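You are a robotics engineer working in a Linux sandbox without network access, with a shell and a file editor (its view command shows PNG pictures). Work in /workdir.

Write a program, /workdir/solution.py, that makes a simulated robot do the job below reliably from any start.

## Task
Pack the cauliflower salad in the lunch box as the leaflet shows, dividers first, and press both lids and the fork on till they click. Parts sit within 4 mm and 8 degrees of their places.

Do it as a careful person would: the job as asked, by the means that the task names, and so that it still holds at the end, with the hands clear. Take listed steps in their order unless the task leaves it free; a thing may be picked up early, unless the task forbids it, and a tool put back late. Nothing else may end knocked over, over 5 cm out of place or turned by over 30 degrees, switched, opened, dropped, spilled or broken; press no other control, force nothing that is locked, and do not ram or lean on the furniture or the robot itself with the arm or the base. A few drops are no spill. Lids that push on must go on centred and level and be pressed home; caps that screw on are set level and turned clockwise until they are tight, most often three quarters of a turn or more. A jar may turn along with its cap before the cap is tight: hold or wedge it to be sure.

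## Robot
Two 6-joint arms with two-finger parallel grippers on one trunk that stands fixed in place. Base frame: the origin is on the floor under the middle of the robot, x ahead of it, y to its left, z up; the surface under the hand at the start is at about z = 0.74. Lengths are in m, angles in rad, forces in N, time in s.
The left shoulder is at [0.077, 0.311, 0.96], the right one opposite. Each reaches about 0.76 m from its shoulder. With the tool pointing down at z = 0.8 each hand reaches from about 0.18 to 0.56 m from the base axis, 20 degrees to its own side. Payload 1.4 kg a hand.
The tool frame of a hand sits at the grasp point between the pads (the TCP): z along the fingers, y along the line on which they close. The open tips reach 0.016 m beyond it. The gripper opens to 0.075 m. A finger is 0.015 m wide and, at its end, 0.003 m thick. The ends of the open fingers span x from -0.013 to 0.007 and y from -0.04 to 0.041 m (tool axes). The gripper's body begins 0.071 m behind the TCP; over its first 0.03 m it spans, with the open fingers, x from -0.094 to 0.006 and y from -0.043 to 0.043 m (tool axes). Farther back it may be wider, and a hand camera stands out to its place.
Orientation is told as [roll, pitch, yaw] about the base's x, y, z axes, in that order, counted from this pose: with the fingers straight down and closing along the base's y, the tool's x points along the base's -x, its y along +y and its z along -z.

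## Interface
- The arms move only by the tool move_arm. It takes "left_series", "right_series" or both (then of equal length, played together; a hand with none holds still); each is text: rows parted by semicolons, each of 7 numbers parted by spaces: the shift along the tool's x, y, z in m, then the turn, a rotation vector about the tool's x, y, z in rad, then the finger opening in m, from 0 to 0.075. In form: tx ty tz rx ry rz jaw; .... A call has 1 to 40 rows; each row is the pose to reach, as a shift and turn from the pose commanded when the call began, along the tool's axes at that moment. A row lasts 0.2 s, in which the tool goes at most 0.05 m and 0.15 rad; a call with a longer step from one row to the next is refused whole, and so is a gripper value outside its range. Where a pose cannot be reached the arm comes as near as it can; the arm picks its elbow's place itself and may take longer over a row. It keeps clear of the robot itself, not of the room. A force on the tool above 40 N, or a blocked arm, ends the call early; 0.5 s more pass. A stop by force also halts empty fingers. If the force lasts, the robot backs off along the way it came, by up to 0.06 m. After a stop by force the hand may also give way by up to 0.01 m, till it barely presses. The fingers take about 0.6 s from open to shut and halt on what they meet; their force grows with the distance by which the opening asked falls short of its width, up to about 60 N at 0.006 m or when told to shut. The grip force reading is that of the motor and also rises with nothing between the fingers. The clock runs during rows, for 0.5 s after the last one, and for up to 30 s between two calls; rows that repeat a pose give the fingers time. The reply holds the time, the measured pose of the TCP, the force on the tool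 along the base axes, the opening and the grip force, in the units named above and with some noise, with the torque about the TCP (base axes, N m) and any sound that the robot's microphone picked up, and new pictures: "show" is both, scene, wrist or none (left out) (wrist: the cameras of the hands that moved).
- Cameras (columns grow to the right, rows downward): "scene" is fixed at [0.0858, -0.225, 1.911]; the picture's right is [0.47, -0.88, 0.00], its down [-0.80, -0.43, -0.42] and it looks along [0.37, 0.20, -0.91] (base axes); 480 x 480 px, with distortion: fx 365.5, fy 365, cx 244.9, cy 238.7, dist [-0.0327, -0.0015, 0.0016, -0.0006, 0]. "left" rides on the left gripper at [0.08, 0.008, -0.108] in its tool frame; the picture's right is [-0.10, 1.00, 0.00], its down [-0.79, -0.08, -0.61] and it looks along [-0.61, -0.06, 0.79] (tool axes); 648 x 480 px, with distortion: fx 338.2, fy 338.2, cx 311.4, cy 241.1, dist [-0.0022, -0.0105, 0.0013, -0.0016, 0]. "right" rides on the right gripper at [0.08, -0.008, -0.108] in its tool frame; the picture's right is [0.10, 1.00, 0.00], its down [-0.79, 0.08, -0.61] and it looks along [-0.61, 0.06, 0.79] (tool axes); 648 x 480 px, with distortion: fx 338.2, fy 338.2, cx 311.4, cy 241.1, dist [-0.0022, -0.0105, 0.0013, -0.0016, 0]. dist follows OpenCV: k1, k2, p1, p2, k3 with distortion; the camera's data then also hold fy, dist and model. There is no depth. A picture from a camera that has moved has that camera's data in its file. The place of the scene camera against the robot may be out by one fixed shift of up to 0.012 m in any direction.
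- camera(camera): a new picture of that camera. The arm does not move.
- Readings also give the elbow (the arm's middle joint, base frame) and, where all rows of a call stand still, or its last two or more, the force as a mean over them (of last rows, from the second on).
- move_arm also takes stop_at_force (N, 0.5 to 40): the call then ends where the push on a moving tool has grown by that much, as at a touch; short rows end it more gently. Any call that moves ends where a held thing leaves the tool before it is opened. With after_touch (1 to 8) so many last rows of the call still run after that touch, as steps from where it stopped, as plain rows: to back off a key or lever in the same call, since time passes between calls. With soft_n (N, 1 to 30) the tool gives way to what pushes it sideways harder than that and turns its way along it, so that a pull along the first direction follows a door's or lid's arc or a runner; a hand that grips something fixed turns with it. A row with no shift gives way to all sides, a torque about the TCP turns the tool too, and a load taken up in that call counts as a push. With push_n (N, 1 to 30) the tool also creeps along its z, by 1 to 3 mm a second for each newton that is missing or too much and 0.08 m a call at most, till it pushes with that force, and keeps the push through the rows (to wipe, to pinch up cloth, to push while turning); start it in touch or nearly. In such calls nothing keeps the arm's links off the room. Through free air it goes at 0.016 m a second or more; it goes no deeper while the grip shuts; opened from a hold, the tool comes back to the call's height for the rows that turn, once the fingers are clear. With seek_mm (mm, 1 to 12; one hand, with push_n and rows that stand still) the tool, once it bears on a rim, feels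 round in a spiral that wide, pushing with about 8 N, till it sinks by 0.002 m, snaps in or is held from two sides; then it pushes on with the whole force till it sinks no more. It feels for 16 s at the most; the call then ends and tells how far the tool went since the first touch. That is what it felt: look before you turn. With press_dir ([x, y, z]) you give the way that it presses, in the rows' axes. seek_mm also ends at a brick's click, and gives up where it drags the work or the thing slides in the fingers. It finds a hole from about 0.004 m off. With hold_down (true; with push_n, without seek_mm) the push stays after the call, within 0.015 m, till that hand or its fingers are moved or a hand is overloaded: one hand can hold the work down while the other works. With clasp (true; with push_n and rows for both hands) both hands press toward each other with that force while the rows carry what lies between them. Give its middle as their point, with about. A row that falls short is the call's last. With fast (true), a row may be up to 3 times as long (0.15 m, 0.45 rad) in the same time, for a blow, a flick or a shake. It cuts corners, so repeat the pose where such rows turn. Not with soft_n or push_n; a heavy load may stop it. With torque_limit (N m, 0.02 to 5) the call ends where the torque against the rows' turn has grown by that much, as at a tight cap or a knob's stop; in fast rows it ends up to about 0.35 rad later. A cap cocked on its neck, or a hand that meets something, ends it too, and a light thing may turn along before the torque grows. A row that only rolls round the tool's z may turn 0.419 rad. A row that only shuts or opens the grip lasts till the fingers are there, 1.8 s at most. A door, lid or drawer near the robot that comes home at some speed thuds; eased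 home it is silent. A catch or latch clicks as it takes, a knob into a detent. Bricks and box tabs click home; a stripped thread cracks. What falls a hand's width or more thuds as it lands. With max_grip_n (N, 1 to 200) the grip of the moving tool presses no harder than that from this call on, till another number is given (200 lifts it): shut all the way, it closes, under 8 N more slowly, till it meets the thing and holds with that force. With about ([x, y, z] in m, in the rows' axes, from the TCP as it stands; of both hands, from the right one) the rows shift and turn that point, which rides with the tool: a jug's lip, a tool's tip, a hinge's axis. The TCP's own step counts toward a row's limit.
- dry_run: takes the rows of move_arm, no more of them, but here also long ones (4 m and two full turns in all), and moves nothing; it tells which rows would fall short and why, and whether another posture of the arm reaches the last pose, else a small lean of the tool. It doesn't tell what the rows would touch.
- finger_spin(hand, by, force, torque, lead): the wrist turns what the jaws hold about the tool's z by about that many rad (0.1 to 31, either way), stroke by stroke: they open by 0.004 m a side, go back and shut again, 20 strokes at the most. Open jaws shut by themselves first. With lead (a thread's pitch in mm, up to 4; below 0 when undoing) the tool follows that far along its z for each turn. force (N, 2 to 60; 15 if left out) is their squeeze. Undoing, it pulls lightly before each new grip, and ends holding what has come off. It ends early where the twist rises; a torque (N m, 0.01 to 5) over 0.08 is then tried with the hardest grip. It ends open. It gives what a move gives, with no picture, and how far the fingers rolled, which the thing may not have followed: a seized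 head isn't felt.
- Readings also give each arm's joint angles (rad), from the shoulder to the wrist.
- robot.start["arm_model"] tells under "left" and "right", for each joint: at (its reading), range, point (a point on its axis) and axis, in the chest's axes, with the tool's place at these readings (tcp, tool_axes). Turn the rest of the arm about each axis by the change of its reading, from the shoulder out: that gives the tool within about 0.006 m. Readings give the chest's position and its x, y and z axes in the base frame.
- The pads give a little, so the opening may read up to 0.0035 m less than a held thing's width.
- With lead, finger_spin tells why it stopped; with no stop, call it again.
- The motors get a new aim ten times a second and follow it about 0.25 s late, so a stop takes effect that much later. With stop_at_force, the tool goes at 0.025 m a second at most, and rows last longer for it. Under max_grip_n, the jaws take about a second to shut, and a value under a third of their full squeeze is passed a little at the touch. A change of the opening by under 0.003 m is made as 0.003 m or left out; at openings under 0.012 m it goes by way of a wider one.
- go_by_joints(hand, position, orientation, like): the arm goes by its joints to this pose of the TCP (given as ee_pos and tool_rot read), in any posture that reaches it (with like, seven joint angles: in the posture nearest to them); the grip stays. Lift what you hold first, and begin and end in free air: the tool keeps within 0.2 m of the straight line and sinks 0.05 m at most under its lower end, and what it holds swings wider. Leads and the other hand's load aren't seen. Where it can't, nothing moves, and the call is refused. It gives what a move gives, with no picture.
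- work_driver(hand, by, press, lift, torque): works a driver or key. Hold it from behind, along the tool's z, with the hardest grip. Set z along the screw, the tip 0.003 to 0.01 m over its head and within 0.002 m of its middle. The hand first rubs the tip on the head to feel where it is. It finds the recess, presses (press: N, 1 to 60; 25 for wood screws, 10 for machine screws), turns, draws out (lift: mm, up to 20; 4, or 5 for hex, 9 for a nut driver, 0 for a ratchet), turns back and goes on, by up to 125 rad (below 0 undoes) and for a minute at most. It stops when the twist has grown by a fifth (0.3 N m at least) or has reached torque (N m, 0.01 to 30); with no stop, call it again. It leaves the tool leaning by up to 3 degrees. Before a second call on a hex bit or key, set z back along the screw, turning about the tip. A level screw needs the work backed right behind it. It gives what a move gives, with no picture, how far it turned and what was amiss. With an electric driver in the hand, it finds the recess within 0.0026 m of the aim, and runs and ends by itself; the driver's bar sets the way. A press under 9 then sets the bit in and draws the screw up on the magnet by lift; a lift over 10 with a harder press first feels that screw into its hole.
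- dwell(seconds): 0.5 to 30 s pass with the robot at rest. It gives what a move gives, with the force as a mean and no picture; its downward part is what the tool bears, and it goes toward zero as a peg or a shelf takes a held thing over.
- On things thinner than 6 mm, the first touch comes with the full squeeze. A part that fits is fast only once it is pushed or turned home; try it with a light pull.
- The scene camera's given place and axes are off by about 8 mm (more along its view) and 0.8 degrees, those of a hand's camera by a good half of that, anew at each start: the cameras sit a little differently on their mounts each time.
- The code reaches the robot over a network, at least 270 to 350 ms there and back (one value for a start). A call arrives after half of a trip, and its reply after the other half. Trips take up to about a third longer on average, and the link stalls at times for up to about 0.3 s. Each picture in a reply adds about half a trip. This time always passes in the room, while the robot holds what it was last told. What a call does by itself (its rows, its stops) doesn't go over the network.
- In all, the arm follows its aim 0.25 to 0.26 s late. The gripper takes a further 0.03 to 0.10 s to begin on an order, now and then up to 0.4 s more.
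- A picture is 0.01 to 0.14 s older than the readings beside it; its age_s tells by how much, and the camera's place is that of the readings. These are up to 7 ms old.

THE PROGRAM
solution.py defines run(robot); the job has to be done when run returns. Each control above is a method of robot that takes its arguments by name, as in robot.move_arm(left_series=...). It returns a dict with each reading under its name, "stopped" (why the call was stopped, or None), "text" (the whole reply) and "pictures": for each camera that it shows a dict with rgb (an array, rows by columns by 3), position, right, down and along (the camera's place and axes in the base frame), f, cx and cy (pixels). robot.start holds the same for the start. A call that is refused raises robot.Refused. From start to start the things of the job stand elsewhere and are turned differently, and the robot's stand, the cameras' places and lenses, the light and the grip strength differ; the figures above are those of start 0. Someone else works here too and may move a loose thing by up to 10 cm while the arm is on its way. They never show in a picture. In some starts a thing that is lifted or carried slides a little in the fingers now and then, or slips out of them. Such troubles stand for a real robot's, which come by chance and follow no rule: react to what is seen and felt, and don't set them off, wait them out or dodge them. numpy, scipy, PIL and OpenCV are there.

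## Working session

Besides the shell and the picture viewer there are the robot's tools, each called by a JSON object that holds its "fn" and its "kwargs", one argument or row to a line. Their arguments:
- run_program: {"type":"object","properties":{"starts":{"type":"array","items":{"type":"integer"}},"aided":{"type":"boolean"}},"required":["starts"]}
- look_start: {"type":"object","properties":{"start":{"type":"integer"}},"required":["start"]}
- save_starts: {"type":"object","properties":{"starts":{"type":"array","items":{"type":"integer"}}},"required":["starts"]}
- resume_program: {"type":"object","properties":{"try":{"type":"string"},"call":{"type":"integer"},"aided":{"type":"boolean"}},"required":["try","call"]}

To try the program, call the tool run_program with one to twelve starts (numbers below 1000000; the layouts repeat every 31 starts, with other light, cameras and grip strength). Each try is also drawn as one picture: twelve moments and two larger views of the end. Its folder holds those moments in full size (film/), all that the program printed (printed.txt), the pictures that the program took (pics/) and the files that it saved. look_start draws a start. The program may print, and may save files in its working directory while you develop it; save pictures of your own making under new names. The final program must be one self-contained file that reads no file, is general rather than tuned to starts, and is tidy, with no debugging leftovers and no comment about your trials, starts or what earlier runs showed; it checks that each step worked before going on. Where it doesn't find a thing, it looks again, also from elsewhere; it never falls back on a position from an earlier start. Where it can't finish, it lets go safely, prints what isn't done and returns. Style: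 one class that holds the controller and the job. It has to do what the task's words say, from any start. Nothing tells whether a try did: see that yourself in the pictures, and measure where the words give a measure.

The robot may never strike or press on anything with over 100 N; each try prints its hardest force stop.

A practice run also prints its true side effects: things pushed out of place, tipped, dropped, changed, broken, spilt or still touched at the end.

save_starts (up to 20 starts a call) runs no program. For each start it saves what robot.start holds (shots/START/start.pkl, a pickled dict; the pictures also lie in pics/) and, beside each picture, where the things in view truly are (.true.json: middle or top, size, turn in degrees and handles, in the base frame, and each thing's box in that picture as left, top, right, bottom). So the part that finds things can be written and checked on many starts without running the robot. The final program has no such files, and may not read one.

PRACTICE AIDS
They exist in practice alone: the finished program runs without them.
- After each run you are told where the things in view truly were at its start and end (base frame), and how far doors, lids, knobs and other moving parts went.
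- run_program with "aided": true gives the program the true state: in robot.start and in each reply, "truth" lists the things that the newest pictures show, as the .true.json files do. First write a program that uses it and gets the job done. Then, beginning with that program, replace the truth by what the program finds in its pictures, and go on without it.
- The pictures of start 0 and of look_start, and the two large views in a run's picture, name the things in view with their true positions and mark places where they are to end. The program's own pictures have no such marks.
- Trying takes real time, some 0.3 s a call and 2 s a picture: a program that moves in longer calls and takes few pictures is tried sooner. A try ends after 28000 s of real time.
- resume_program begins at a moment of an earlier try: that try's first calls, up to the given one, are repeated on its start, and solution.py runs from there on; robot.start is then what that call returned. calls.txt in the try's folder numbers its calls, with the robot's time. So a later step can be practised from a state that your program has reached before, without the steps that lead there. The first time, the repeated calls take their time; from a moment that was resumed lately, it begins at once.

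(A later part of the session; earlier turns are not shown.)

```bash
cd /workdir/dev && cat src/g_job.py src/c_things.py
```

```text
    # ------------------------------------------------------------------------------ the job

    def misplacement(self, thing, index):
        """How far a thing is from a place, as a share of the 4 mm and 8 degrees that are allowed.
        A divider is judged by its ends, which have to be between the ribs."""
        kind = thing.kind
        gap = inverse(self.seat(kind, index)) @ thing.pose
        turns = np.abs((yaw_of(gap) - np.array(kind.turns) + np.pi) % (2 * np.pi) - np.pi)
        turn = 0 if len(turns) > 2 else turns.min()
        x, y, z = apply(gap, UP[None] * kind.height / 2)[0]
        away = abs(y) + turn * PLATE_BODY.half[0] if kind is DIVIDER else np.hypot(x, y)
        return max(away / 0.004, (z - kind.height / 2) / 0.005, np.hypot(tilt_of(gap), turn) / np.radians(8))

    def next_move(self, kind):
        """The thing to be packed next and the number of its place. What lies amiss in the box comes
        first, and places at the walls come before those in the middle."""
        own = self.of_kind(kind)
        free = [i for i in range(len(kind.places)) if i not in [thing.place for thing in own]]
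        loose = [thing for thing in own if thing.place is None]
        moves = [(thing, i) for thing in loose if self.in_box(middle_of(thing)) for i in free]
        if moves:
            return min(moves, key=lambda move: (kind.places[move[1]][0, 3] == 0,
                                                length(self.seat(kind, move[1])[:3, 3] - middle_of(move[0]))))
        return min(loose, key=lambda thing: thing.tries + length(middle_of(thing) - self.box[:3, 3])), free[0]

    def advance(self, thing, index):
        """Brings a thing one step nearer to its place: by a push if that is enough, else in the fingers."""
        kind, boxed, self.clicked = thing.kind, self.in_box(middle_of(thing)), False
        amiss = self.misplacement(thing, index)
        if not kind.press and amiss < self.allowance(thing):
            thing.place, thing.fast = index, kind is DIVIDER
            return
        leg = self.plan(thing, index)
        pushable = kind is CUCUMBER and boxed and tilt_of(thing.pose) < 0.06
        if pushable and (not leg or amiss < 4 and thing.tries < 8) and self.slide(thing, index, self.side_strokes):
            return
        if leg:
            self.carry(thing, index, leg)
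        elif kind.press and amiss < 1.2:
            self.fasten(thing, index)
        elif kind.free and amiss < 0.9:     # within the tolerance, and there is no sure way to do better
            thing.place, thing.tries = index, max(thing.tries, 5)
        else:
            if boxed and kind.free:
                self.free_up(thing, index)
            thing.sure, thing.tries = False, thing.tries + 1

    def free_up(self, thing, index):
        """Helps the fingers to get at a thing in the box. A neighbour is taken out again, or the thing
        is drawn into the open, which may tip an upright floret and is a last resort for that."""
        if thing.kind is CUCUMBER and thing.tries % 10 < 8 and self.slide(thing, index, self.top_strokes):
            return
        others = [other for other in self.of_kind(thing.kind) if other is not thing and self.in_box(middle_of(other))]
        for other in sorted(others, key=lambda other: length(middle_of(other) - middle_of(thing))):
            leg = length(middle_of(other) - middle_of(thing)) < 0.08 and self.plan(other, None)
            if leg:
                other.place = None
                self.carry(other, None, leg)
                return
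        if has_fallen(thing) or thing.tries > 4:
            self.slide(thing, index, self.top_strokes)

    def carry(self, thing, index, leg):
        """Carries a thing along one leg, and checks how it has come to rest."""
        kind, boxed, fallen = thing.kind, self.in_box(middle_of(thing)), has_fallen(thing)
        meant = thing.pose @ leg.turn @ leg.hold
        picked = self.pick(thing, leg)
        thing.tries += bool(boxed or not picked)
        if not picked:
            self.shunned.append(meant)
            return
        arm, offers = leg.arm, 1 if leg.spot is not None else 5 if kind is DIVIDER else 2
        if not any(arm.held and self.put(arm, leg.spot, index) for _ in range(offers)):
            thing.tries += 1
            if arm.held:
                self.let_go(arm)
        elif leg.spot is not None:
            thing.sure = not fallen and self.confirm(thing, [self.look(arm)])
        elif kind.press:
            self.fasten(thing, index)
        else:
            view, thing.place = self.look(arm), index
            if not (self.follow_box(view) and self.confirm(thing, [view]) and self.misplacement(thing, index) < 0.6):
                self.inspect([thing])
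            if kind is DIVIDER and thing.place is not None:
                thing.fast, thing.pose = True, self.seat(kind, index)

    def fasten(self, thing, index):
        """Presses home a thing that lies on its place, unless it has clicked already."""
        thing.place = index
        if not self.clicked and (thing.kind is not FORK or self.inspect([thing])):
            self.press(thing)
        if self.clicked:
            thing.fast, thing.sure, thing.pose = True, True, self.seat(thing.kind, index)
        else:
            thing.place, thing.sure = None, False

    @staticmethod
    def allowance(thing):
        """The misplacement that passes. It leaves room for errors of measurement, less after each try."""
        return min(0.72 + 0.04 * thing.tries, 1.0)

    def inspect(self, things):
        """Measures packed things from three sides; those that are amiss count as loose again."""
        views = self.look_around(np.mean([middle_of(thing) for thing in things], 0))
        for thing in things:
            thing.sure = self.confirm(thing, views, 0.03)
            if thing.sure and thing.kind in (FLORET, FORK):     # one that has fallen over looks much the same
                pose = self.examine(thing.kind, thing.pose, views, self.screens(thing)).pose
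                if tilt_of(pose) > (0.5 if thing.kind is FLORET else min(0.3 + 0.1 * thing.tries, 0.8)):
                    thing.pose = pose
            if not thing.sure or self.misplacement(thing, thing.place) > self.allowance(thing):
                thing.place = None
        return all(thing.place is not None for thing in things)

    def pack(self, kind):
        for _ in range(10 * len(kind.places) + 10):
            own = self.of_kind(kind)
            doubtful = [thing for thing in self.things
                        if not thing.sure and (thing.kind is kind or self.in_box(middle_of(thing)))]
            if self.missing(kind):
                self.survey()
                if self.missing(kind):
                    raise RuntimeError(f"a {kind.name} was not found")
            elif doubtful:
                self.study(doubtful[0])
            elif any(thing.place is None for thing in own):
                self.advance(*self.next_move(kind))
            elif not kind.free or self.inspect(own):
                return
        raise RuntimeError(f"a {kind.name} is not in its place")

    def prepare(self):
        self.locate_box()
        for arm in (self.right, self.left):
            self.calibrate(arm)
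        self.sightings = []
        self.survey()

    def review(self):
        """Measures the loose food once more before the lid shuts it in, and repacks what has shifted."""
        for kind in (FLORET, CUCUMBER):
            for thing in self.of_kind(kind):
                thing.tries = max(thing.tries, 2)
            self.pack(kind)

    def work(self):
        try:
            self.prepare()
            for kind in STEPS:
                if kind is BOX_LID:
                    self.review()
                self.pack(kind)
        except (RuntimeError, ValueError, IndexError, cv2.error, self.robot.Refused) as trouble:
            print("Stopped:", trouble)
        for arm in self.arms:
            if arm.held:
                self.let_go(arm)
            self.park(arm)
        undone = [kind.name for kind in STEPS
                  if sum(thing.place is not None for thing in self.of_kind(kind)) < len(kind.places)]
        print("Not done: " + ", ".join(undone) if undone else "The lunch box is packed and shut, with the fork on it.")


# ---------------------------------------------------------------------------------- the things

def ring(radius, z, x=0.0, y=0.0):
    around = np.linspace(0, 2 * np.pi, 40, endpoint=False)
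    return np.c_[x + radius * np.cos(around), y + radius * np.sin(around), z + 0 * around]


def rounded(size, corner, z, inset=0.0):
    """A level rectangle with rounded corners."""
    arcs = ring(corner - inset, z)
    arcs[:, :2] += np.sign(arcs[:, :2] + 1e-9) * (np.array(size[:2]) / 2 - corner)
    return arcs


def lathe(*profile):
    """Corners of a round body from pairs of radius and height in mm."""
    return np.vstack([ring(radius / 1000, z / 1000) for radius, z in profile])


def prism(*layers):
    """Corners of a body that is mirrored in y, from lists of x, half width and z in mm."""
    return np.vstack([grid(xs, [-half, half], zs) for xs, half, zs in layers]) / 1000


def cylinder(diameter, height, foot=0.0):
    return solid(shift(z=foot), (diameter, diameter, height), diameter / 2)


def face(name, height, x, y=None):
    """The patch of colour by which a thing is first found: a disc, or a strip if it has two sizes."""
    return Record(colour=name, height=height, size=(x, y or x), corner=0.0 if y else x / 2)


BOX_SIZE = (0.162, 0.236, 0.05)
BOX_WALL = 0.003
BOX_FLOOR = 0.004
BOX_SHELL = part(np.vstack([rounded(BOX_SIZE, 0.0074, z, inset) for z, inset in
                            ((0.001, 0.0025), (0.003, 0.001), (0.048, 0), (0.0493, 0.0005), (0.05, 0.0018))]),
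                 "teal", 0.005, above=0.006)
BOX_WALLS = [solid(shift(x=s * (BOX_SIZE[0] - BOX_WALL) / 2), (BOX_WALL, *BOX_SIZE[1:])) for s in (1, -1)] + \
            [solid(shift(y=s * (BOX_SIZE[1] - BOX_WALL) / 2), (BOX_SIZE[0], BOX_WALL, BOX_SIZE[2])) for s in (1, -1)]
FAR_RING, NEAR_RING = (0.0386, -0.0811), (-0.0391, -0.0811)
BOX_RINGS = [part(np.vstack([ring(0.0244, z, *middle) for z in (0.005, 0.0117)]),
                  "not teal", 0.005, above=0.011, behind=BOX_WALLS)
             for middle in (FAR_RING, NEAR_RING)]
BOX_SOCKETS = [solid(shift(*middle), (0.0488, 0.0488, 0.0117), 0.0244) for middle in (FAR_RING, NEAR_RING)]
SLOTS = (0.01125, -0.04575)
BOX_RIBS = [solid(shift(x, y), (0.006, 0.009, 0.044)) for x in (0.075, -0.075) for y in SLOTS]
PLATE = prism(([-77.5, 77.5], 1.5, [2, 42]), ([-75.5, 75.5], 0.9, [0, 44]))
PLATE_BODY = solid(np.eye(4), (0.155, 0.003, 0.044))
FILLED_SLOTS = [part(PLATE + (0, y, BOX_FLOOR), "white", 0.005, above=0.007, weight=0.35, behind=BOX_WALLS + BOX_RIBS)
                for y in SLOTS]

# The workstation, from the middle of its cutting board.
BOARD = solid(np.eye(4), (0.232, 0.232, 0.008))
BOARD_TOP = part(prism(([-116, 116], 116, [7.5])), "white", 0.005)
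BOARD_FACE = face("white", 0.008, 0.21, 0.21)
TABLE_LOW, TABLE_HIGH = np.array([-0.256, -0.9]), np.array([0.142, 0.224])
LEAFLET = solid(frame(about(1, 0.17), (0.054, -0.338, 0)) @ shift(x=0.05), (0.1, 0.428, 0.305))
WALL = solid(shift(0.199, 0, -0.1), (0.1, 3.0, 1.5))
ROBOT_BODY = [solid(shift(0.045, 0, 0.77), (0.26, 0.86, 0.092)), solid(shift(0.01, 0, 0.86), (0.2, 0.76, 1.0))]

PAD = np.array([-0.0015, 0.0, 0.008])       # where the fingers bear on a thing, in the tool frame
LEANS = np.arange(-0.39, 0.92, 0.13)
ROUND = np.arange(24) * np.pi / 12


def rolled(height, *angles):
    """Poses of a thing of this height that is rolled about its middle."""
    return shift(z=height / 2) @ frame(about(0, np.array(angles, float))) @ shift(z=-height / 2)


def toppled(tilt, height, middle):
    """Poses of a round thing that has fallen over; a point on its axis, at middle, then lies at this height."""
    return frame(about(2, ROUND[::3]) @ about(1, tilt), height * UP) @ shift(z=-middle)


def holds(height, headings=(0.0,), leans=LEANS, rolls=(0.0,), offsets=(0.0,), sides=rolled(0, 0)):
    """Ways to grip a thing from these sides, as poses of the tool in the thing's frame, and their cost.
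    Fingers that lean far aim a little short and low."""
    along, heading, lean, roll = grid(offsets, headings, leans, rolls).T
    rot = attitude(heading, lean, roll)
    aim = np.c_[along - 0.004 * ramp(lean, 0.65, 0.9), 0 * along, height - 0.009 * ramp(lean, 1.15, 1.55)]
    return Record(poses=(sides[:, None] @ frame(rot, aim - rot @ PAD)).reshape(-1, 4, 4),
                  cost=np.tile(np.abs(roll) + 20 * np.abs(along - offsets[0]), len(sides)))


def slack(radius, rolls=(0.0,), pitches=(0.0,), drops=(0.0,)):
    """Poses from which a flat-bottomed thing comes down on its place when it is let go, and their cost."""
    roll, pitch, drop = grid(rolls, pitches, drops).T
    edge = frame(pos=radius * unit(np.c_[pitch, -roll, 0 * roll]))
    tilt = frame(about(1, pitch) @ about(0, roll))
    return Record(poses=frame(pos=np.outer(drop, UP)) @ edge @ tilt @ inverse(edge),
                  cost=4 * np.hypot(roll, pitch) + 10 * (np.hypot(roll, pitch) > 1) + 90 * drop)


def either(first, second):
    return Record(poses=np.vstack([first.poses, second.poses]), cost=np.r_[first.cost, second.cost])


NO_SLACK = slack(0)
# Poses of the shut fingers for a push, from the top of a thing.
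PUSHES = holds(-0.003, np.radians(range(0, 360, 5)), np.arange(-0.39, 0.92, 0.04)).poses


def kind(name, parts, bodies, places, **more):
    """What the program knows of one kind of thing.

    parts, held_parts: its outline, standing and in the fingers
    bodies, screens: the solids that keep the hand off, and that hide what is behind it
    places: x, y, z and yaw in the box's frame
    free: whether it stands at its place with nothing to guide or hold it
    spills: whether it has to be kept level
    face, inside: its first sign in the pictures, and points with the colour that they show
    turns: the yaws at which it looks the same
    falls: the poses in which it may lie when it has fallen over
    width, squeeze, holds, fallen_holds: how it is gripped
    shoves: how far the fingers may move it as they take it in the box
    slacks, table_slack: how it may be let go at each place, and on the table
    rest: how far above its place it is let go
    descent: the heights above that through which it sinks, from the one at which it is lined up
    nudges: the shifts with which it is offered, one for each try
    press: the opening and the point at which it is pressed home
    """
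    outer = np.vstack([piece.corners for piece in parts])
    edges = outer[::3]
    if len(outer) <= 60:
        edges = np.vstack([np.linspace(a, b, 6) for a in outer[::2] for b in outer[1::3]])
    usual = dict(held_parts=parts, screens=bodies, free=False, spills=False, turns=ROUND, falls=(), fallen_holds=None,
                 shoves=(0.0,), slacks=[NO_SLACK] * len(places), table_slack=NO_SLACK, rest=0.0, descent=(0.012, 0),
                 nudges=np.zeros((2, 2)), press=None)
    return Record(name=name, parts=parts, bodies=bodies, places=[level(*place) for place in places], edges=edges,
                  height=outer[:, 2].max(), **{**usual, **more})


FORK_HANDLE, FORK_HEAD = solid(shift(x=-0.0205), (0.1, 0.014, 0.012)), solid(shift(x=0.051), (0.04, 0.022, 0.003))
LID_CLIP = solid(shift(z=0.012), (0.025, 0.06, 0.017))
LID_FRAME = [solid(shift(x=s * 0.082), (0.014, 0.252, 0.012)) for s in (1, -1)] + \
            [solid(shift(y=s * 0.119), (0.178, 0.014, 0.012)) for s in (1, -1)]
RACK = solid(shift(z=-0.005), (0.09, 0.05, 0.018))

DIVIDER = kind(
    "divider",
    [part(PLATE, "white", 0.004, above=0.016, weight=0.4)],
    [PLATE_BODY], [(0, y, BOX_FLOOR) for y in SLOTS],
    held_parts=[part(PLATE, "white", 0.004, weight=0.4)] +
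               [part(prism(([x], 0.8, [z])), "white", 0.0008, behind=[PLATE_BODY])
                for x, z in grid((-77.5, 77.5), (2, 42))],
    face=face("white", 0.042, 0.14, 0.004), inside=[spot(prism((range(-70, 71, 10), 0, [25, 35])), "white")],
    width=0.003, squeeze=60, holds=holds(0.032, offsets=(-0.014, -0.028, -0.042)), turns=(0, np.pi),
    descent=(0.05, 0.043, 0.036, 0.029, 0.015, 0),
    nudges=np.array([(0, 0), (0, 0), (0, -1.5), (0, 1.5), (-2, 0), (2, 0),
                     (0, -3), (0, 3), (-3.5, 0), (3.5, 0)]) / 1000)
FLORET = kind(
    "floret",
    [part(lathe((16.8, 17), (18.8, 19.3), (19.5, 23), (18.4, 26.2), (11, 32), (7, 33.3)),
          "cream", weight=0.15, rough=0.001)],
    [cylinder(0.04, 0.028)], [(x, y, BOX_FLOOR) for x in (0.051, -0.051, 0) for y in (0.08925, 0.03925)],
    face=face("cream", 0.024, 0.028),
    inside=[spot(lathe((6, 24), (12, 22)), "cream"),
            spot(lathe((7, 2), (8, 6)), "stalk", -0.4, 0.6, behind=[cylinder(0.038, 0.011, foot=0.015)])],
    width=0.04, squeeze=5, holds=holds(0.022, rolls=(0, -0.1, 0.1, -0.2, 0.2, -0.45, 0.45)),
    fallen_holds=holds(0.022, (np.pi / 2,), (0.0,), (0, -0.2, 0.2, -0.45, 0.45),
                       sides=rolled(0.044, *np.linspace(-2, 2, 31))),
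    slacks=[slack(0.01, drops=(0, 0.005))] * 6, shoves=(0, 0.002, 0.004, 0.006, 0.009),
    table_slack=slack(0.01, rolls=(0, 1.1, -1.1)),
    free=True, rest=0.0015, falls=toppled(1.13, 0.0195, 0.02))
CUCUMBER = kind(
    "cucumber chunk",
    [part(lathe((20.3, 24)), "pale green", weight=0.25),
     part(lathe((20.3, 0.5), (20.3, 24)), "cucumber", 0.004, weight=0.15)],
    [cylinder(0.041, 0.024)], [(x, -0.0172, BOX_FLOOR) for x in (0.051, -0.051, 0)],
    face=face("cucumber", 0.024, 0.028),
    inside=[spot(lathe((14, 24)), "pale green", 0.05, 0.3, behind=[cylinder(0.042, 0.026)]),
            spot(lathe((20, 8), (20, 16)), "dark green", 0.05, 0.3, behind=[cylinder(0.042, 0.024)])],
    width=0.041, squeeze=6, holds=holds(0.022, leans=np.arange(-0.39, 1.6, 0.065)),
    slacks=[slack(0.02, rolls, drops=(0, 0.006, 0.012, 0.018)) for rolls in [(0, -0.1, 0.1, -0.19, 0.19)] * 2 + [(0,)]],
    table_slack=slack(0.02, pitches=(0, 0.2, 0.4, 0.6, 0.8)),
    free=True, rest=0.0015, falls=toppled(np.pi / 2, 0.0205, 0.0144))
CORN_CUP = kind(
    "corn cup",
    [part(lathe((19.4, 0.5), (26.8, 37.5), (26.3, 38.5)), "yellow", weight=0.25)],
    [cylinder(0.053, 0.038)], [(*NEAR_RING, BOX_FLOOR)],
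    face=face("yellow", 0.034, 0.04), inside=[spot(lathe((8, 34), (18, 34)), "yellow")],
    width=0.053, squeeze=6, holds=holds(0.037), spills=True)
POT = kind(
    "dressing pot",
    [part(lathe((20, 0.5), (22.4, 20), (22.4, 36.5)), "pot", above=0.012, weight=0.25)],
    [cylinder(0.045, 0.037)], [(*FAR_RING, BOX_FLOOR)],
    face=face("pale green", 0.035, 0.028),
    inside=[spot(lathe((12, 35)), "pale green", 0.05, 0.3), spot(lathe((22, 25)), "pot")],
    width=0.045, squeeze=6, holds=holds(0.033), spills=True)
POT_LID = kind(
    "dressing pot lid",
    [part(lathe((25.8, 0.3), (25.8, 11), (24.8, 12)), "green", weight=0.3)],
    [cylinder(0.052, 0.012)], [(*FAR_RING, 0.032)],
    face=face("green", 0.012, 0.04), inside=[spot(lathe((8, 12), (20, 12)), "green")],
    width=0.052, squeeze=8, holds=holds(0.0135, leans=np.arange(-0.39, 1.35, 0.13), sides=rolled(0.012, 0, np.pi)),
    table_slack=slack(0.026, pitches=(0, 0.2, -0.2, 0.4, -0.4, 1.15, -1.15), drops=(0, 0.025, 0.035, 0.045)),
    descent=(0.013, 0), press=(0.0, (0, 0, 0.012)),
    nudges=np.array([(0, 0), (2.5, 0), (-2.5, 0), (0, 2.5), (0, -2.5), (0, 0)]) / 1000)
BOX_LID = kind(
    "lunch box lid",
    [part(prism(([-85, 85], 122, [0.3, 11.5])), "teal", 0.005, weight=0.5),
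     part(prism(([-12.5, 12.5], 30, [13, 26.5]), ([-11, 11], 30, [29])), "teal", weight=0.3)],
    [solid(np.eye(4), (0.17, 0.244, 0.012)), LID_CLIP], [(0, 0, 0.041)], screens=LID_FRAME + [LID_CLIP],
    face=face("teal", 0.022, 0.018, 0.05), inside=[spot(grid([-0.008, 0, 0.008], [-0.02, 0, 0.02], [0.025]), "teal")],
    width=0.06, squeeze=30, holds=holds(0.026), turns=(0, np.pi), rest=0.001, press=(OPEN, (0, 0, 0.012)))
FORK = kind(
    "fork",
    [part(prism(([-70.5, 29.5], 7, [0, 11.7])), "orange", weight=0.3, behind=[FORK_HEAD]),
     part(prism(([29.5], 7, [0, 2.5]), ([41], 11.5, [0, 2.5]), ([70.5], 10.5, [0, 2])),
          "orange", weight=0.3, behind=[FORK_HANDLE])],
    [FORK_HANDLE, FORK_HEAD], [(0, -0.0057, 0.065, -np.pi / 2)],
    face=face("orange", 0.006, 0.13, 0.01), inside=[spot(prism((range(-65, 30, 6), 2, [8])), "orange")],
    falls=np.vstack([level(0, 0, 0, turn) @ rolled(0.0117, 0.45, -0.45, np.pi / 2, -np.pi / 2, np.pi)
                     for turn in (0, np.pi)]),
    width=0.014, squeeze=20, turns=(0,),
    holds=holds(0.0135, headings=(0, np.pi), offsets=(-0.055,), sides=rolled(0.0117, *ROUND[::6])),
    slacks=[slack(0.007, rolls=(0, -0.07, 0.07, -0.14, 0.14, -0.21, 0.21))],
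    table_slack=either(slack(0.007, rolls=(0, 0.5, -0.5, 0.68, -0.68, np.pi), drops=(0, 0.004, 0.008, 0.012)),
                       slack((0.07, 0.007, 0), rolls=(0, 0.5, -0.5), pitches=(1.3,), drops=(0.006,))),
    rest=0.001, descent=(0.01, 0), nudges=np.zeros((4, 2)), press=(0.0, (-0.006, 0, 0.012)))

SHUT_BOX = [Record(**{**vars(piece), "corners": apply(BOX_LID.places[0], piece.corners)}) for piece in BOX_LID.parts]
STEPS = (DIVIDER, FLORET, CUCUMBER, CORN_CUP, POT, POT_LID, BOX_LID, FORK)


def middle_of(thing):
    return apply(thing.pose, UP[None] * thing.kind.height / 2)[0]


def has_fallen(thing):
    return tilt_of(thing.pose) > 0.5


def top_of(thing):
    """The point over the middle of a thing's outline, at its greatest height."""
    points = apply(thing.pose, thing.kind.edges)
    return np.r_[points[:, :2].mean(0), points[:, 2].max()]
```

```bash
cd /workdir/dev && cat src/e_find.py; cat devrun.py; cat sol_job.py; cat brief.sh
```

```text
    # ------------------------------------------------------------------------------ finding the things

    def find_board(self, views):
        """Finds the cutting board, and by it the table's edges, the leaflet and the wall."""
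        x, y = self.box[:2, 3]
        for guess in patches(views, BOARD_FACE, (x - 0.02, y + 0.24), (x + 0.15, y + 0.45), 2):
            found = fit(views, guess, [BOARD_TOP], [0.02, 0.02, 0.002, 0.003, 0.003, 0.02], (40, 25, 12, 6, 4))
            if found.share > 0.5:
                self.board = level(*found.pose[:2, 3], TABLE, yaw_of(found.pose))
                self.room = ROBOT_BODY + carried(self.board, [BOARD, LEAFLET, WALL])
                return True
        return False

    def ground(self, points):
        """The height of what is under points, and their distance from the step at the board's edge."""
        step = distance(points * (1, 1, 0), solid(shift(z=-1 - TABLE) @ self.board, (*2 * BOARD.half[:2], 2)))
        return TABLE + np.where(step < 0, 2 * BOARD.half[2], BOX_FLOOR * self.in_box(points)), np.abs(step)

    def in_box(self, points, margin=0.0):
        return (np.abs((points - self.box[:3, 3]) @ self.box[:3, :2]) < np.array(BOX_SIZE[:2]) / 2 + margin).all(-1)

    def covered(self):
        """Whether the lid lies loose on the box and hides it."""
        return any(not lid.fast and self.in_box(lid.pose[:3, 3], 0.05) and not any(lid is arm.held for arm in self.arms)
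                   for lid in self.of_kind(BOX_LID))

    @staticmethod
    def match(kind, guess, views, spread, widths, screens, spots=None):
        """Fits a thing to the views and scores the fit by its outline and by the colours of so many
        spots, or leniently by the first."""
        found = fit(views[:4], guess, kind.parts, spread, widths, screens)
        if kind is POT_LID:
            sides = sorted(found.pose @ rolled(kind.height, 0, np.pi), key=tilt_of)
            found.pose = sides[1] if hollow(views[:4], sides[0]) else sides[0]
        fills = [filling(views, found.pose, area, screens, not spots) for area in kind.inside[:spots or 1]]
        found.fills = fills
        found.score = found.share * float(ramp(found.seen, 0.1, 0.3)) * np.prod(fills)
        found.sure = found.score > 0.5 and min(fills) > 0.85 and tilt_of(found.pose) < 0.06
        return found

    def examine(self, kind, guess, views, screens, lift=0.0):
        """Fits a thing near a rough pose, in each of the ways in which it may lie there, on the ground or
        on something that lifts it."""
        middle = apply(guess, UP[None] * kind.height / 2)[0]
        views = sorted([view for view in views if in_view(view, middle + UP * kind.height / 2)],
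                       key=lambda view: length(view.pose[:3, 3] - middle))
        floor, step = self.ground(middle)
        upright = level(*middle[:2], guess[2, 3] if lift else floor + (0.005 if kind is DIVIDER else 0), yaw_of(guess))
        firm, loose = (0.002, 0.003, 1.0), (0.005, 0.15, 0.94)      # spread in height and tilt, and credit
        tries = [(upright @ level(0, 0, 0, turn), *(loose if lift else firm))
                 for turn in ((0, np.pi) if kind is FORK else (0,))]
        if tilt_of(guess) > 0.06 or guess[2, 3] > upright[2, 3] + 0.004:
            tries.append((guess, *loose))
        at_edge = len(kind.turns) > 2 and step < 0.03
        if at_edge:
            outward = np.round(np.arctan2(*(middle - self.board[:3, 3])[1::-1]) / (np.pi / 2)) * np.pi / 2
            tries += [(level(*middle[:2], 2 * (TABLE + BOARD.half[2]) - floor), *firm),
                      (level(*middle[:2], TABLE + 0.006, outward) @ frame(about(1, 0.25)), 0.005, 0.2, 0.94)]
        spots = 1 if kind is CUCUMBER and self.in_box(middle) else len(kind.inside)     # its skin is too dark there
        finds = []

        def attempt(pose, rise, tilt, credit):
            spread = [0.01, 0.01, rise, tilt, tilt, max(1e-3 if len(kind.turns) > 2 else 0.1, tilt * (tilt > 0.1))]
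            widths = (40, 25, 16, 10, 7, 6) if kind is BOX_LID and credit < 1 else (16, 10, 7, 6)
            found = self.match(kind, pose, views, spread, widths, screens, spots)
            support = self.ground(apply(found.pose, ring(0.008, 0)))[0].max()
            found.score *= 0.6 if at_edge and credit == 1 and abs(found.pose[2, 3] - support) > 0.005 else credit
            finds.append(found)
            return found.score > 0.88

        if not any(attempt(*each) for each in tries):
            best = max(finds, key=lambda found: found.score).pose @ shift(z=kind.height / 2)
            for fall in kind.falls:
                pose = level(*best[:3, 3], yaw_of(best)) @ shift(z=-kind.height / 2) @ fall
                if attempt(pose, 0.003 + lift / 10, 0.15, 0.9) or max(found.score for found in finds) < 0.1:
                    break
        self.last_finds = finds
        return max(finds, key=lambda found: found.score)

    def detect(self, views, middle, extent, least):
        """Adds the missing things that the views show around a point. By the box they may lie on top of something."""
        low = np.maximum(middle[:2] - extent, self.board[:2, 3] + TABLE_LOW)
        high = np.minimum(middle[:2] + extent, self.board[:2, 3] + TABLE_HIGH)
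        self.admit(self.candidates(views, low, high, 0.0), least)
        low, high = np.maximum(low, self.box[:2, 3] - (0.13, 0.17)), np.minimum(high, self.box[:2, 3] + (0.13, 0.17))
        finds = [found for lift in (0.016, 0.032, 0.048, 0.064) for found in self.candidates(views, low, high, lift)]
        self.admit(finds, max(least, 0.45))

    def candidates(self, views, low, high, lift):
        """Fits of the missing kinds of things within these bounds. Those that have misled before count less."""
        screens, finds = self.screens(), []
        for kind in filter(self.missing, STEPS) if (high - low > 0.01).all() else ():
            for guess in patches(views, kind.face, low, high, len(kind.places) + 5, lift):
                if distance(guess[:3, 3] + 0.02 * UP, carried(self.board, [LEAFLET])[0]) > 0.01:
                    found = self.examine(kind, guess, views, screens, lift)
                    found.kind = kind
                    found.score *= 0.6 ** sum(other is kind and length(place - found.pose[:3, 3]) < 0.03
                                              for other, place in self.refuted)
                    finds.append(found)
        self.all_finds = finds
        return finds

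    def admit(self, finds, least):
        """Takes the best of the fits for things, unless they lie within something else."""
        for found in sorted(finds, key=lambda found: (found.kind is not BOX_LID, -found.score)):
            kind, foot = found.kind, found.pose[:3, 3]
            thing = Record(kind=kind, pose=found.pose, sure=found.sure, place=None, fast=False, doubted=False, tries=0)
            clash = (any(length(middle_of(thing) - middle_of(other)) < 0.025 for other in self.things)
                     or kind is DIVIDER and nearest(foot[None], self.solids(None, "bodies"), 0.01)[0] < 0
                     or kind is BOX_LID and self.in_box(foot, 0.06) and foot[2] < TABLE + 0.015)
            if found.score > least and not clash and self.missing(kind):
                self.things.append(thing)

    def of_kind(self, kind):
        return [thing for thing in self.things if thing.kind is kind]

    def missing(self, kind):
        return len(kind.places) - len(self.of_kind(kind))

    def survey(self):
        """Looks over the whole table, from other sides too as long as something is missing."""
        for turn, lean, ahead in ((0, 0.1, 0), (0.6, 0.25, 0.04), (-0.6, 0.0, -0.03)):
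            views = []
            for arm, targets in ((self.left, ((-0.12, 0.1), (0.1, 0.2), (0.1, 0.44), (-0.1, 0.48), (-0.1, 0.27))),
                                 (self.right, ((0.06, -0.35), (-0.11, -0.3), (-0.13, -0.05), (0.02, -0.03)))):
                for x, y in targets:
                    views.append(self.look_at(arm, self.box[:3, 3] + (x + ahead, y, 0), 0.28, lean, turn))
            views = [view for view in views if view]
            if self.board is not None or self.find_board(views):
                self.things = [thing for thing in self.things if thing.place is not None]
                self.detect(views, self.box[:3, 3], 1.0, 0.3)
                if not any(self.missing(kind) for kind in STEPS):
                    return
        if self.board is None:
            raise RuntimeError("the cutting board was not found")

    def follow_box(self, view):
        """Takes the box to be where this view shows it, with all that is in it. Tells whether it is shown."""
        if self.covered():
            return False
        guess = level(*self.box[:2, 3], TABLE, yaw_of(self.box))
        lid = next((thing for thing in self.of_kind(BOX_LID) if thing.fast), None)
        if view.arm.held and view.arm.held.kind is BOX_LID:
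            view = cleared(view)
        slots = [FILLED_SLOTS[thing.place] for thing in self.of_kind(DIVIDER) if thing.fast]
        found = fit([view], guess, SHUT_BOX if lid else [BOX_SHELL] + BOX_RINGS + slots,
                    [0.002, 0.002, 0.0008, 0.003, 0.003, 0.01], (14, 8, 4, 3), self.solids(lid, "screens"))
        self.last_box = found
        if found.share < 0.4 or found.visible < 24:
            return False
        self.move_box(found.pose)
        return True

    def move_box(self, pose):
        for thing in self.things:
            if self.in_box(middle_of(thing)) and not any(thing is arm.held for arm in self.arms):
                thing.pose = pose @ inverse(self.box) @ thing.pose
        self.box = pose

    def recover_box(self, arm):
        """Finds the box anew from farther off."""
        for turn, lean in ((0, 0.1), (0.5, 0.3), (-0.5, 0.0)):
            view = self.look_at(arm, self.box[:3, 3], 0.3, lean, turn)
            found = view and not self.follow_box(view) and self.find_box(view)
            if found:
                self.move_box(level(*found.pose[:2, 3], TABLE, yaw_of(found.pose)))
            if view and self.follow_box(view):
                return
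        raise RuntimeError("the lunch box was lost from sight")

    def confirm(self, thing, views, tilt=0.003):
        """Corrects the pose of a thing by views that should show it. Tells whether they do."""
        tilt = max(tilt, 0.05 * (tilt_of(thing.pose) > 0.06))
        spread = [0.006, 0.006, 0.0015 + 0.01 * tilt, tilt, tilt, 1e-3 if len(thing.kind.turns) > 2 else 0.05]
        found = self.match(thing.kind, thing.pose, views, spread, (20, 12, 6, 4), self.screens(thing))
        self.last_confirm = found
        if found.score > 0.25:
            thing.pose = found.pose
        return found.score > 0.25

    def look_around(self, point):
        """Close views of a place from three sides. In the box they are steep, and lined up on the box."""
        arm = min(self.arms, key=lambda arm: length(point - SHOULDER[arm.side]))
        boxed, views = self.in_box(point) and not self.covered(), []
        for turn, lean in ((-0.7, 0.1), (0.0, -0.1), (0.7, 0.1)) if boxed else ((-0.9, 0.6), (0.0, 0.1), (0.9, 0.6)):
            view = self.look_at(arm, point, 0.21, lean, turn)
            if view and (not boxed or self.follow_box(view)):
                view.box = self.box
                views.append(view)
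        for view in views:
            view.pose = self.box @ inverse(view.box) @ view.pose
        if boxed and not views:
            self.recover_box(arm)
        return views

    def study(self, thing):
        """Looks closely at a thing that was not seen well. If it is not plainly there, a better fit is
        sought around it, and if it is gone, over the whole table."""
        middle = middle_of(thing)
        views = self.look_around(middle)
        found = self.examine(thing.kind, thing.pose, views, self.screens(thing))
        self.things = [other for other in self.things if other is not thing]
        if found.score < 0.3 and thing.doubted:
            self.refuted.append((thing.kind, thing.pose[:3, 3]))
        if found.score < 0.7:
            self.detect(views, middle, 0.11, max(0.5, found.score + 0.1))
        if self.missing(thing.kind) and found.score > 0.3:
            thing.pose, thing.sure = found.pose, True
            self.things.append(thing)
            return
        if self.missing(thing.kind):
            self.survey()
        for other in self.of_kind(thing.kind):
            away = length(middle_of(other) - middle)
            if away < 0.06 and other.place is None:
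                other.tries = max(other.tries, thing.tries)
            if away < 0.01:
                other.sure = other.doubted = True
"""Development runner: logs against the truth and keeps checkpoints."""
from job import *
from harness import *
import glob
NAMES={'floret':'raw floret','corn cup':'sweet corn cup','fork':'picnic fork'}
def mm(x): return np.round(np.asarray(x,float)*1e3,1).tolist()
def dg(x): return np.round(np.degrees(x),1).tolist()
class Dev(Packer):
    quiet=True
    def say(s,*a): print(s.robot.n,*a,flush=True)
    def look(s,arm):
        v=super().look(arm);v.n=s.robot.n
        for t in s.robot.truth or []:
            if t['name']=='lunch box': s.tbox=t
        pickle.dump((s.robot.n,arm.side,v.pose,s.tool(arm),s.box,[(t.kind.name,t.pose,t.place,t is arm.held) for t in s.things],arm.grip if arm.held else None,arm.greys[:20],arm.width),open('views.pkl','ab'))
        return v
    def true(s,thing):
        T=[t for t in s.robot.truth or [] if t['name']==NAMES.get(thing.kind.name,thing.kind.name)]
        return min(T,key=lambda t:length(t['centre']-middle_of(thing))) if T else None
    def err(s,thing):
        t=s.true(thing)
        return 'e%s t%d/%d'%(mm(middle_of(thing)-t['centre']),np.degrees(tilt_of(thing.pose)),t['tilt']) if t else ''
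    def rel(s,thing):
        """estimated and true offset from the nearest place, in the box frame"""
        t=s.true(thing);P=min(thing.kind.places,key=lambda P:length((s.box@P)[:3,3]-thing.pose[:3,3]));m=P[:3,3]+UP*thing.kind.height/2
        e=apply(inverse(s.box),middle_of(thing)[None])[0]-m;o='est%s t%d'%(mm(e),np.degrees(tilt_of(thing.pose)))
        if t and hasattr(s,'tbox'): o+=' TRUE%s t%d'%(mm(about(2,-yaw_of(s.box))@(np.array(t['centre'])-s.tbox['centre']+(0,0,.025))-m),t['tilt'])
        return o
    def confirm(s,thing,views,*a):
        before=thing.pose;r=super().confirm(thing,views,*a);f=s.last_confirm
        s.say('  confirm',thing.kind.name[:8],len(views),'sc%.2f seen%.2f'%(f.score,f.seen),'d',mm(f.pose[:3,3]-before[:3,3]),s.rel(thing) if s.in_box(middle_of(thing)) else s.err(thing));return r
    def follow_box(s,view):
        if s.covered(): s.say('  covered');return False
        b=s.box;r=super().follow_box(view);f=s.last_box
        if not s.quiet or not r: s.say('  box sh%.2f seen%.2f'%(f.share,f.seen),'d',mm(f.pose[:3,3]-b[:3,3]),dg(yaw_of(f.pose)-yaw_of(b)),'z',mm(f.pose[2,3]-TABLE),'e',mm(f.pose[:2,3]-s.tbox['centre'][:2]) if hasattr(s,'tbox') else '')
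        return r
    def check_grip(s,arm,view):
        g=inverse(arm.grip);r=super().check_grip(arm,view);f=s.last_grip;d=offset(inverse(s.tool(arm))@f.pose,g)
        s.say('  grip sc%.2f seen%.2f'%(f.score,f.seen),'w',mm(arm.width),'d',mm(d[:3]),dg(d[3:]),s.err(arm.held));return r
    def lower(s,arm,goal,heights,lever):
        r=super().lower(arm,goal,heights,lever);d=offset(s.tool(arm),goal)
        s.say('  down',mm(d[:3]),dg(d[3:]),'att',np.round(np.degrees(angles_of(goal))).tolist(),'F',arm.force.round(0).tolist());return r
    def line_up(s,arm,goal,entry,lever):
        r=super().line_up(arm,goal,entry,lever)
        if not r: s.say('  HELD UP',mm(offset(s.tool(arm),goal)[:3]),'F',arm.force.round(0).tolist())
        return r
    def release(s,arm):
        t=arm.held
        if s.in_box(middle_of(t)): s.say('  let go',s.rel(t).split(' TRUE')[0],'F',arm.force.round(0).tolist())
        super().release(arm)
    def pick(s,thing,leg):
        s.say('PICK',thing.kind.name,thing.pose[:2,3].round(3),leg.arm.side,*(('cost%.1f'%leg.cost,'direct' if leg.spot is None else leg.spot[:2,3].round(2)) if hasattr(leg,'cost') else ('TURN',)))
        r=super().pick(thing,leg)
        if not r: s.say('  PICK FAILED w',mm(leg.arm.width))
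        return r
    def put(s,*a):
        r=super().put(*a)
        if not r: s.say('  PUT FAILED')
        return r
    def press(s,thing):
        s.say('PRESS',thing.kind.name);s.last_force=None;super().press(thing);s.say('  pressed',s.last_force,s.clicked)
    def slide(s,thing,index,strokes):
        s.say('SLIDE',strokes.__name__,s.rel(thing));r=super().slide(thing,index,strokes)
        s.say('  slid to',s.rel(thing).split(' TRUE')[0]) if r else s.say('  NO SLIDE')
        return r
    def study(s,thing):
        s.say('STUDY',thing.kind.name,thing.pose[:2,3].round(3));super().study(thing);s.say('  studied',[round(float(f.score),2) for f in s.last_finds],s.rel(thing) if s.in_box(middle_of(thing)) else s.err(thing))
    def inspect(s,things):
        s.say('INSPECT',len(things));return super().inspect(things)
    def survey(s):
        s.say('SURVEY');super().survey();s.say('  missing',[(k.name,s.missing(k)) for k in STEPS if s.missing(k)],'unsure',[t.kind.name for t in s.things if not t.sure])
    def admit(s,finds,least):
        n=len(s.things);super().admit(finds,least)
        if n>3 and finds: s.say('  admit',[(f.kind.name[:6],round(float(f.score),2)) for f in finds if f.score>.15],[(t.kind.name,s.err(t)) for t in s.things[n:]])
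    def plan(s,thing,place):
        r=super().plan(thing,place)
        if r is None: s.say('NO PLAN',thing.kind.name,thing.pose[:3,3].round(3),dg(tilt_of(thing.pose)))
        return r
    def prepare(s):
        if s.box is None: super().prepare()
    def next_move(s,kind):
        s.save();return super().next_move(kind)
    def pack(s,kind):
        s.save();super().pack(kind);s.say('DONE',kind.name)
    def save(s):
        pickle.dump({k:v for k,v in s.__dict__.items() if k not in('robot','drops','stage') and not k.startswith(('last_','all_'))},open('ck%d.pkl'%s.robot.n,'wb'))
    @classmethod
    def resume(cls,robot,run,n):
        s=cls.__new__(cls);s.__dict__.update(pickle.load(open('/workdir/runs/%s/ck%d.pkl'%(run,n),'rb')));s.robot=Rec(robot);s.robot.n=n
        for t in s.things: t.kind=[k for k in STEPS if k.name==t.kind.name][0]
        s.shunned=getattr(s,'shunned',[]);s.clicked=False;s.refuted=[([k for k in STEPS if k.name==a.name][0],b) for a,b in getattr(s,'refuted',[])]
        for a in s.arms: a.slipped=False
        for t in s.things: t.doubted=getattr(t,'doubted',False)
        if run.startswith('013'):
            s.room=ROBOT_BODY+carried(s.board,[BOARD,LEAFLET,WALL])+s.room[5:]
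            for t in s.of_kind(DIVIDER): t.pose,t.fast=s.seat(DIVIDER,t.place),True
        return s
class Drop(Dev):
    """Practice only: opens the fingers at chosen moments. drops: {kind name: [stage or None for each carry]}"""
    drops={};stage=None
    def fumble(s,arm):
        s.say('*** DROP',arm.held.kind.name,s.stage,arm.held.pose[:3,3].round(3));s.stage=None
        Packer.play(s,arm,[arm.aim]*3,min(OPEN,arm.width+.012));Packer.play(s,arm,[arm.aim]*6,0.0)
    def pick(s,thing,leg):
        r=super().pick(thing,leg);todo=s.drops.get(thing.kind.name)
        s.stage=todo.pop(0) if r and todo else None
        if s.stage=='rise': s.fumble(leg.arm);return False
        return r
    def drive(s,arm,path,**o):
        if arm.held and isinstance(s.stage,float):
            super().drive(arm,path[:int(len(path)*s.stage)+1]);s.fumble(arm);return 'lost'
        return super().drive(arm,path,**o)
    def line_up(s,arm,goal,entry,lever):
        if arm.held and s.stage=='hover': s.fumble(arm)
        if arm.held and s.stage=='half': s.creep(arm,raised(goal,.035),lever);s.fumble(arm)
        return super().line_up(arm,goal,entry,lever)
def whole(robot,p=None):
    p=p or Dev(Rec(robot));t=time.time();c=time.process_time()
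    p.work();p.say('END',int(time.time()-t),int(time.process_time()-c))
def only(*kinds):
    class Part(Dev):
        def review(s): pass
        def pack(s,kind):
            if any(kind is k for k in kinds): super().pack(kind)
    return Part
class Bias(Dev):
    """Practice only: sets the first cucumbers down off their places."""
    bias=None;active=False
    def seat(s,kind,index):
        p=super().seat(kind,index)
        if kind is CUCUMBER and s.active and s.bias and index in s.bias: p=p@shift(*s.bias[index])
        return p
    def put(s,arm,spot,index):
        k=arm.held.kind;s.active=k is CUCUMBER and spot is None
        r=super().put(arm,spot,index)
        if s.active and r and s.bias and index in s.bias: s.say('*** BIAS',index,s.bias.pop(index))
        s.active=False
        return r
import sys; sys.path.insert(0,'/workdir/dev')
from devrun import *
def run(robot): whole(robot)
#!/bin/bash
# compact view of a dev log
grep -v "grip sc\|confirm floret 3\|confirm cucumber 3" /workdir/runs/$1/printed.txt | grep -v "confirm.* e\[" | grep -v "down \[" | sed 's/cucumber chunk/cuc/; s/seen[0-9.]* d \[[^]]*\] //; s/ F \[.*//; s/ \+/ /g' | cut -c1-110
```

```bash
cd /workdir/dev && sed -n 1,200p src/a_base.py
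```

```text
"""Packs the cauliflower salad into the lunch box as the leaflet shows.

The arms are soft and their readings are off, so the program first calibrates each arm and hand
camera on the lunch box. It then finds every part in the hand cameras' pictures, plans grips that
are clear of the surroundings, and checks each step by picture, by feel or by its click.

Lengths are in m and angles in rad. A pose is a 4 x 4 matrix; the origin of a thing is the middle
of its underside. The box's x axis points to its far wall, its y axis away from the cup rings.
"""
from types import SimpleNamespace as Record

import cv2
import numpy as np
from scipy.optimize import least_squares
from scipy.spatial.transform import Rotation

TABLE = 0.74
UP = np.array([0.0, 0.0, 1.0])
OPEN = 0.075
RELAY = 1.5         # the planner's cost of setting a thing down on its way
HOVER = 0.07        # from this far above a grip the hand takes its last look


# ---------------------------------------------------------------------------------- geometry

def frame(rot=np.eye(3), pos=(0.0, 0.0, 0.0)):
    """Poses from rotations and positions, which may both be stacked."""
    shape = np.broadcast_shapes(np.shape(rot)[:-2], np.shape(pos)[:-1])
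    pose = np.zeros(shape + (4, 4))
    pose[..., :3, :3], pose[..., :3, 3], pose[..., 3, 3] = rot, pos, 1.0
    return pose


def about(axis, angle):
    """Rotations about the x (0), y (1) or z (2) axis."""
    i, j = (axis + 1) % 3, (axis + 2) % 3
    rot = np.zeros(np.shape(angle) + (3, 3))
    rot[..., axis, axis] = 1.0
    rot[..., i, i] = rot[..., j, j] = np.cos(angle)
    rot[..., j, i], rot[..., i, j] = np.sin(angle), -np.sin(angle)
    return rot


def level(x, y, z, yaw=0.0):
    return frame(about(2, yaw), (x, y, z))


def shift(x=0.0, y=0.0, z=0.0):
    return frame(pos=(x, y, z))


def raised(pose, height):
    return shift(z=height) @ pose


def inverse(pose):
    return np.linalg.inv(pose)


def apply(pose, points):
    return points @ np.swapaxes(pose[..., :3, :3], -1, -2) + pose[..., None, :3, 3]


def moved(pose, step):
    """The pose shifted by step[:3] and turned about its own origin by the vector step[3:]."""
    return frame(Rotation.from_rotvec(step[3:]).as_matrix() @ pose[:3, :3], pose[:3, 3] + step[:3])


def offset(pose, origin):
    """The step that takes origin to pose: the inverse of moved."""
    turn = Rotation.from_matrix(pose[..., :3, :3] @ np.swapaxes(origin[..., :3, :3], -1, -2))
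    return np.concatenate([pose[..., :3, 3] - origin[..., :3, 3], turn.as_rotvec()], -1)


def length(vectors):
    return np.linalg.norm(vectors, axis=-1)


def unit(vectors):
    return vectors / (length(vectors)[..., None] + 1e-12)


def yaw_of(pose):
    return np.arctan2(pose[1, 0], pose[0, 0])


def tilt_of(pose):
    return np.arccos(np.clip(pose[2, 2], -1, 1))


def grid(*axes):
    """All combinations of the values, one to a row."""
    return np.stack(np.meshgrid(*axes, indexing="ij"), -1).reshape(-1, len(axes)).astype(float)


FINGERS_DOWN = np.diag([-1.0, 1.0, -1.0])


def attitude(heading, lean, roll=0.0):
    """Rotation of the tool; with a lean the fingers point forward along the heading."""
    return about(2, heading) @ about(1, -lean) @ about(0, roll) @ FINGERS_DOWN


def angles_of(tool):
    """Heading, lean and roll of a tool pose."""
    return Rotation.from_matrix(tool[:3, :3] @ FINGERS_DOWN).as_euler("ZYX") * (1, -1, 1)


def eased(steps):
    """The shares of a way of so many full steps, from a gentle start to a gentle end."""
    count = int(1.25 * steps) + 1
    speed = np.minimum(np.minimum(np.arange(count), np.arange(count)[::-1]) + 0.7, 1 + count / 6)
    return np.cumsum(speed)[:, None] / speed.sum()


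def line(start, end, step=0.02, turn=0.08):
    """Tool poses from start (left out) to end. A change of heading alone keeps a load level."""
    a, b = angles_of(start), angles_of(end)
    way = end[:3, 3] - start[:3, 3]
    share = eased(max(length(way) / step, length(b - a) / turn))
    return frame(attitude(*(a + share * (b - a)).T), start[:3, 3] + share * way)


def solid(pose, size, corner=0.0):
    """An obstacle on this pose: a block, or an upright cylinder if the corners have a radius."""
    half = np.array(size) / 2
    return Record(pose=pose @ shift(z=half[2]), half=half, corner=corner)


def carried(pose, blocks):
    """Solids that are given in the frame of a pose, in the base frame."""
    return [Record(pose=pose @ block.pose, half=block.half, corner=block.corner) for block in blocks]


def thickened(blocks, point):
    """The solids with each thin wall made thick on the side away from a point, so that a finger
    there cannot seem to reach through it."""
    grown = []
    for block in blocks:
        more = 0.007 * (block.half < 0.002) * (1, 1, 0)
        away = np.sign((block.pose[:3, 3] - point) @ block.pose[:3, :3])
        grown.append(Record(pose=block.pose @ frame(pos=more * away), half=block.half + more, corner=block.corner))
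    return grown


def distance(points, block):
    """Signed distance of points from a solid."""
    gap = np.abs((points - block.pose[:3, 3]) @ block.pose[:3, :3]) - block.half
    x, y, z = gap[..., 0] + block.corner, gap[..., 1] + block.corner, gap[..., 2]
    side = np.hypot(np.maximum(x, 0), np.maximum(y, 0)) + np.minimum(np.maximum(x, y), 0) - block.corner
    return np.hypot(np.maximum(side, 0), np.maximum(z, 0)) + np.minimum(np.maximum(side, z), 0)


def nearest(points, blocks, most):
    """The distance of points from the nearest of the solids, as far as it is less than most."""
    least = np.full(points.shape[:-1], float(most))
    low, high = points.reshape(-1, 3).min(0, initial=9), points.reshape(-1, 3).max(0, initial=-9)
    for block in blocks:
        middle, extent = block.pose[:3, 3], np.abs(block.pose[:3, :3]) @ block.half + most
        if (middle + extent > low).all() and (middle - extent < high).all():
            near = np.abs(points[..., 2] - middle[2]) < extent[2]
            near &= np.abs(points[..., 1] - middle[1]) < extent[1]
            near &= np.abs(points[..., 0] - middle[0]) < extent[0]
            least[near] = np.minimum(least[near], distance(points[near], block))
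    return least


def blocked(eye, points, block):
    """Whether the solid lies on the line of sight to each point, and not merely right at the point."""
    start = (eye - block.pose[:3, 3]) @ block.pose[:3, :3]
    way = (points - eye) @ block.pose[:3, :3] + 1e-12
    a, b = (-block.half - start) / way, (block.half - 0.001 * UP - start) / way
    enter, leave = np.minimum(a, b).max(-1), np.maximum(a, b).min(-1)
    if block.corner:
        pace = length(way[:, :2])
        closest = -(way[:, :2] @ start[:2]) / pace ** 2
        miss = length(start[:2] + closest[:, None] * way[:, :2])
        chord = np.sqrt(np.maximum(block.corner ** 2 - miss ** 2, 0)) / pace
        enter, leave = np.maximum(enter, closest - chord), np.minimum(leave, closest + chord)
    return (enter < leave) & (enter > 0) & (enter < 1 - 0.004 / length(way))


# ---------------------------------------------------------------------------------- the arm

SHOULDER = {"left": np.array([0.06, 0.3, 0.96]), "right": np.array([0.06, -0.3, 0.96])}
UPPER_ARM, FOREARM, WRIST = 0.264, np.array([0.245, 0.0, 0.06]), 0.074
TCP_IN_WRIST = np.array([0.1663, 0.0, -0.044])
TOOL_IN_WRIST = np.array([[0.0, 0.0, 1.0], [0.0, 1.0, 0.0], [-1.0, 0.0, 0.0]])
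LINKS = ((2, (0, 0, 0)), (1, (0.02, 0, 0)), (1, (0, 0, UPPER_ARM)), (1, FOREARM), (2, (WRIST, 0, 0)), (0, (0, 0, 0)))
JOINT_LOW = np.array([-2.58, -1.535, -1.03, -1.535, -1.535, -2.059])
JOINT_HIGH = np.array([2.58, 2.059, 1.48, 1.535, 1.535, 2.059])
MIDDLE = np.array([0.0, 0.24, 0.2, 1.13, 0.0, 0.0])
BACKLASH = np.radians([0.155, 0.07, 0.0, 0.08, 0.13, 0.08])
# How far a joint's command must lead it before it moves down (first row) or up.
FRICTION_LAG = np.array([[-9, -35, -19, -21, -18, -15], [9, 25, 13, 21, 18, 15]]) / 1000
JOINT_STIFFNESS = np.array([80.0, 80.0, 80.0, 10.0, 10.0, 10.0])


def chain(side, q):
    """Tool pose, points on the joints' axes and those axes, for (stacked) joint angles."""
```

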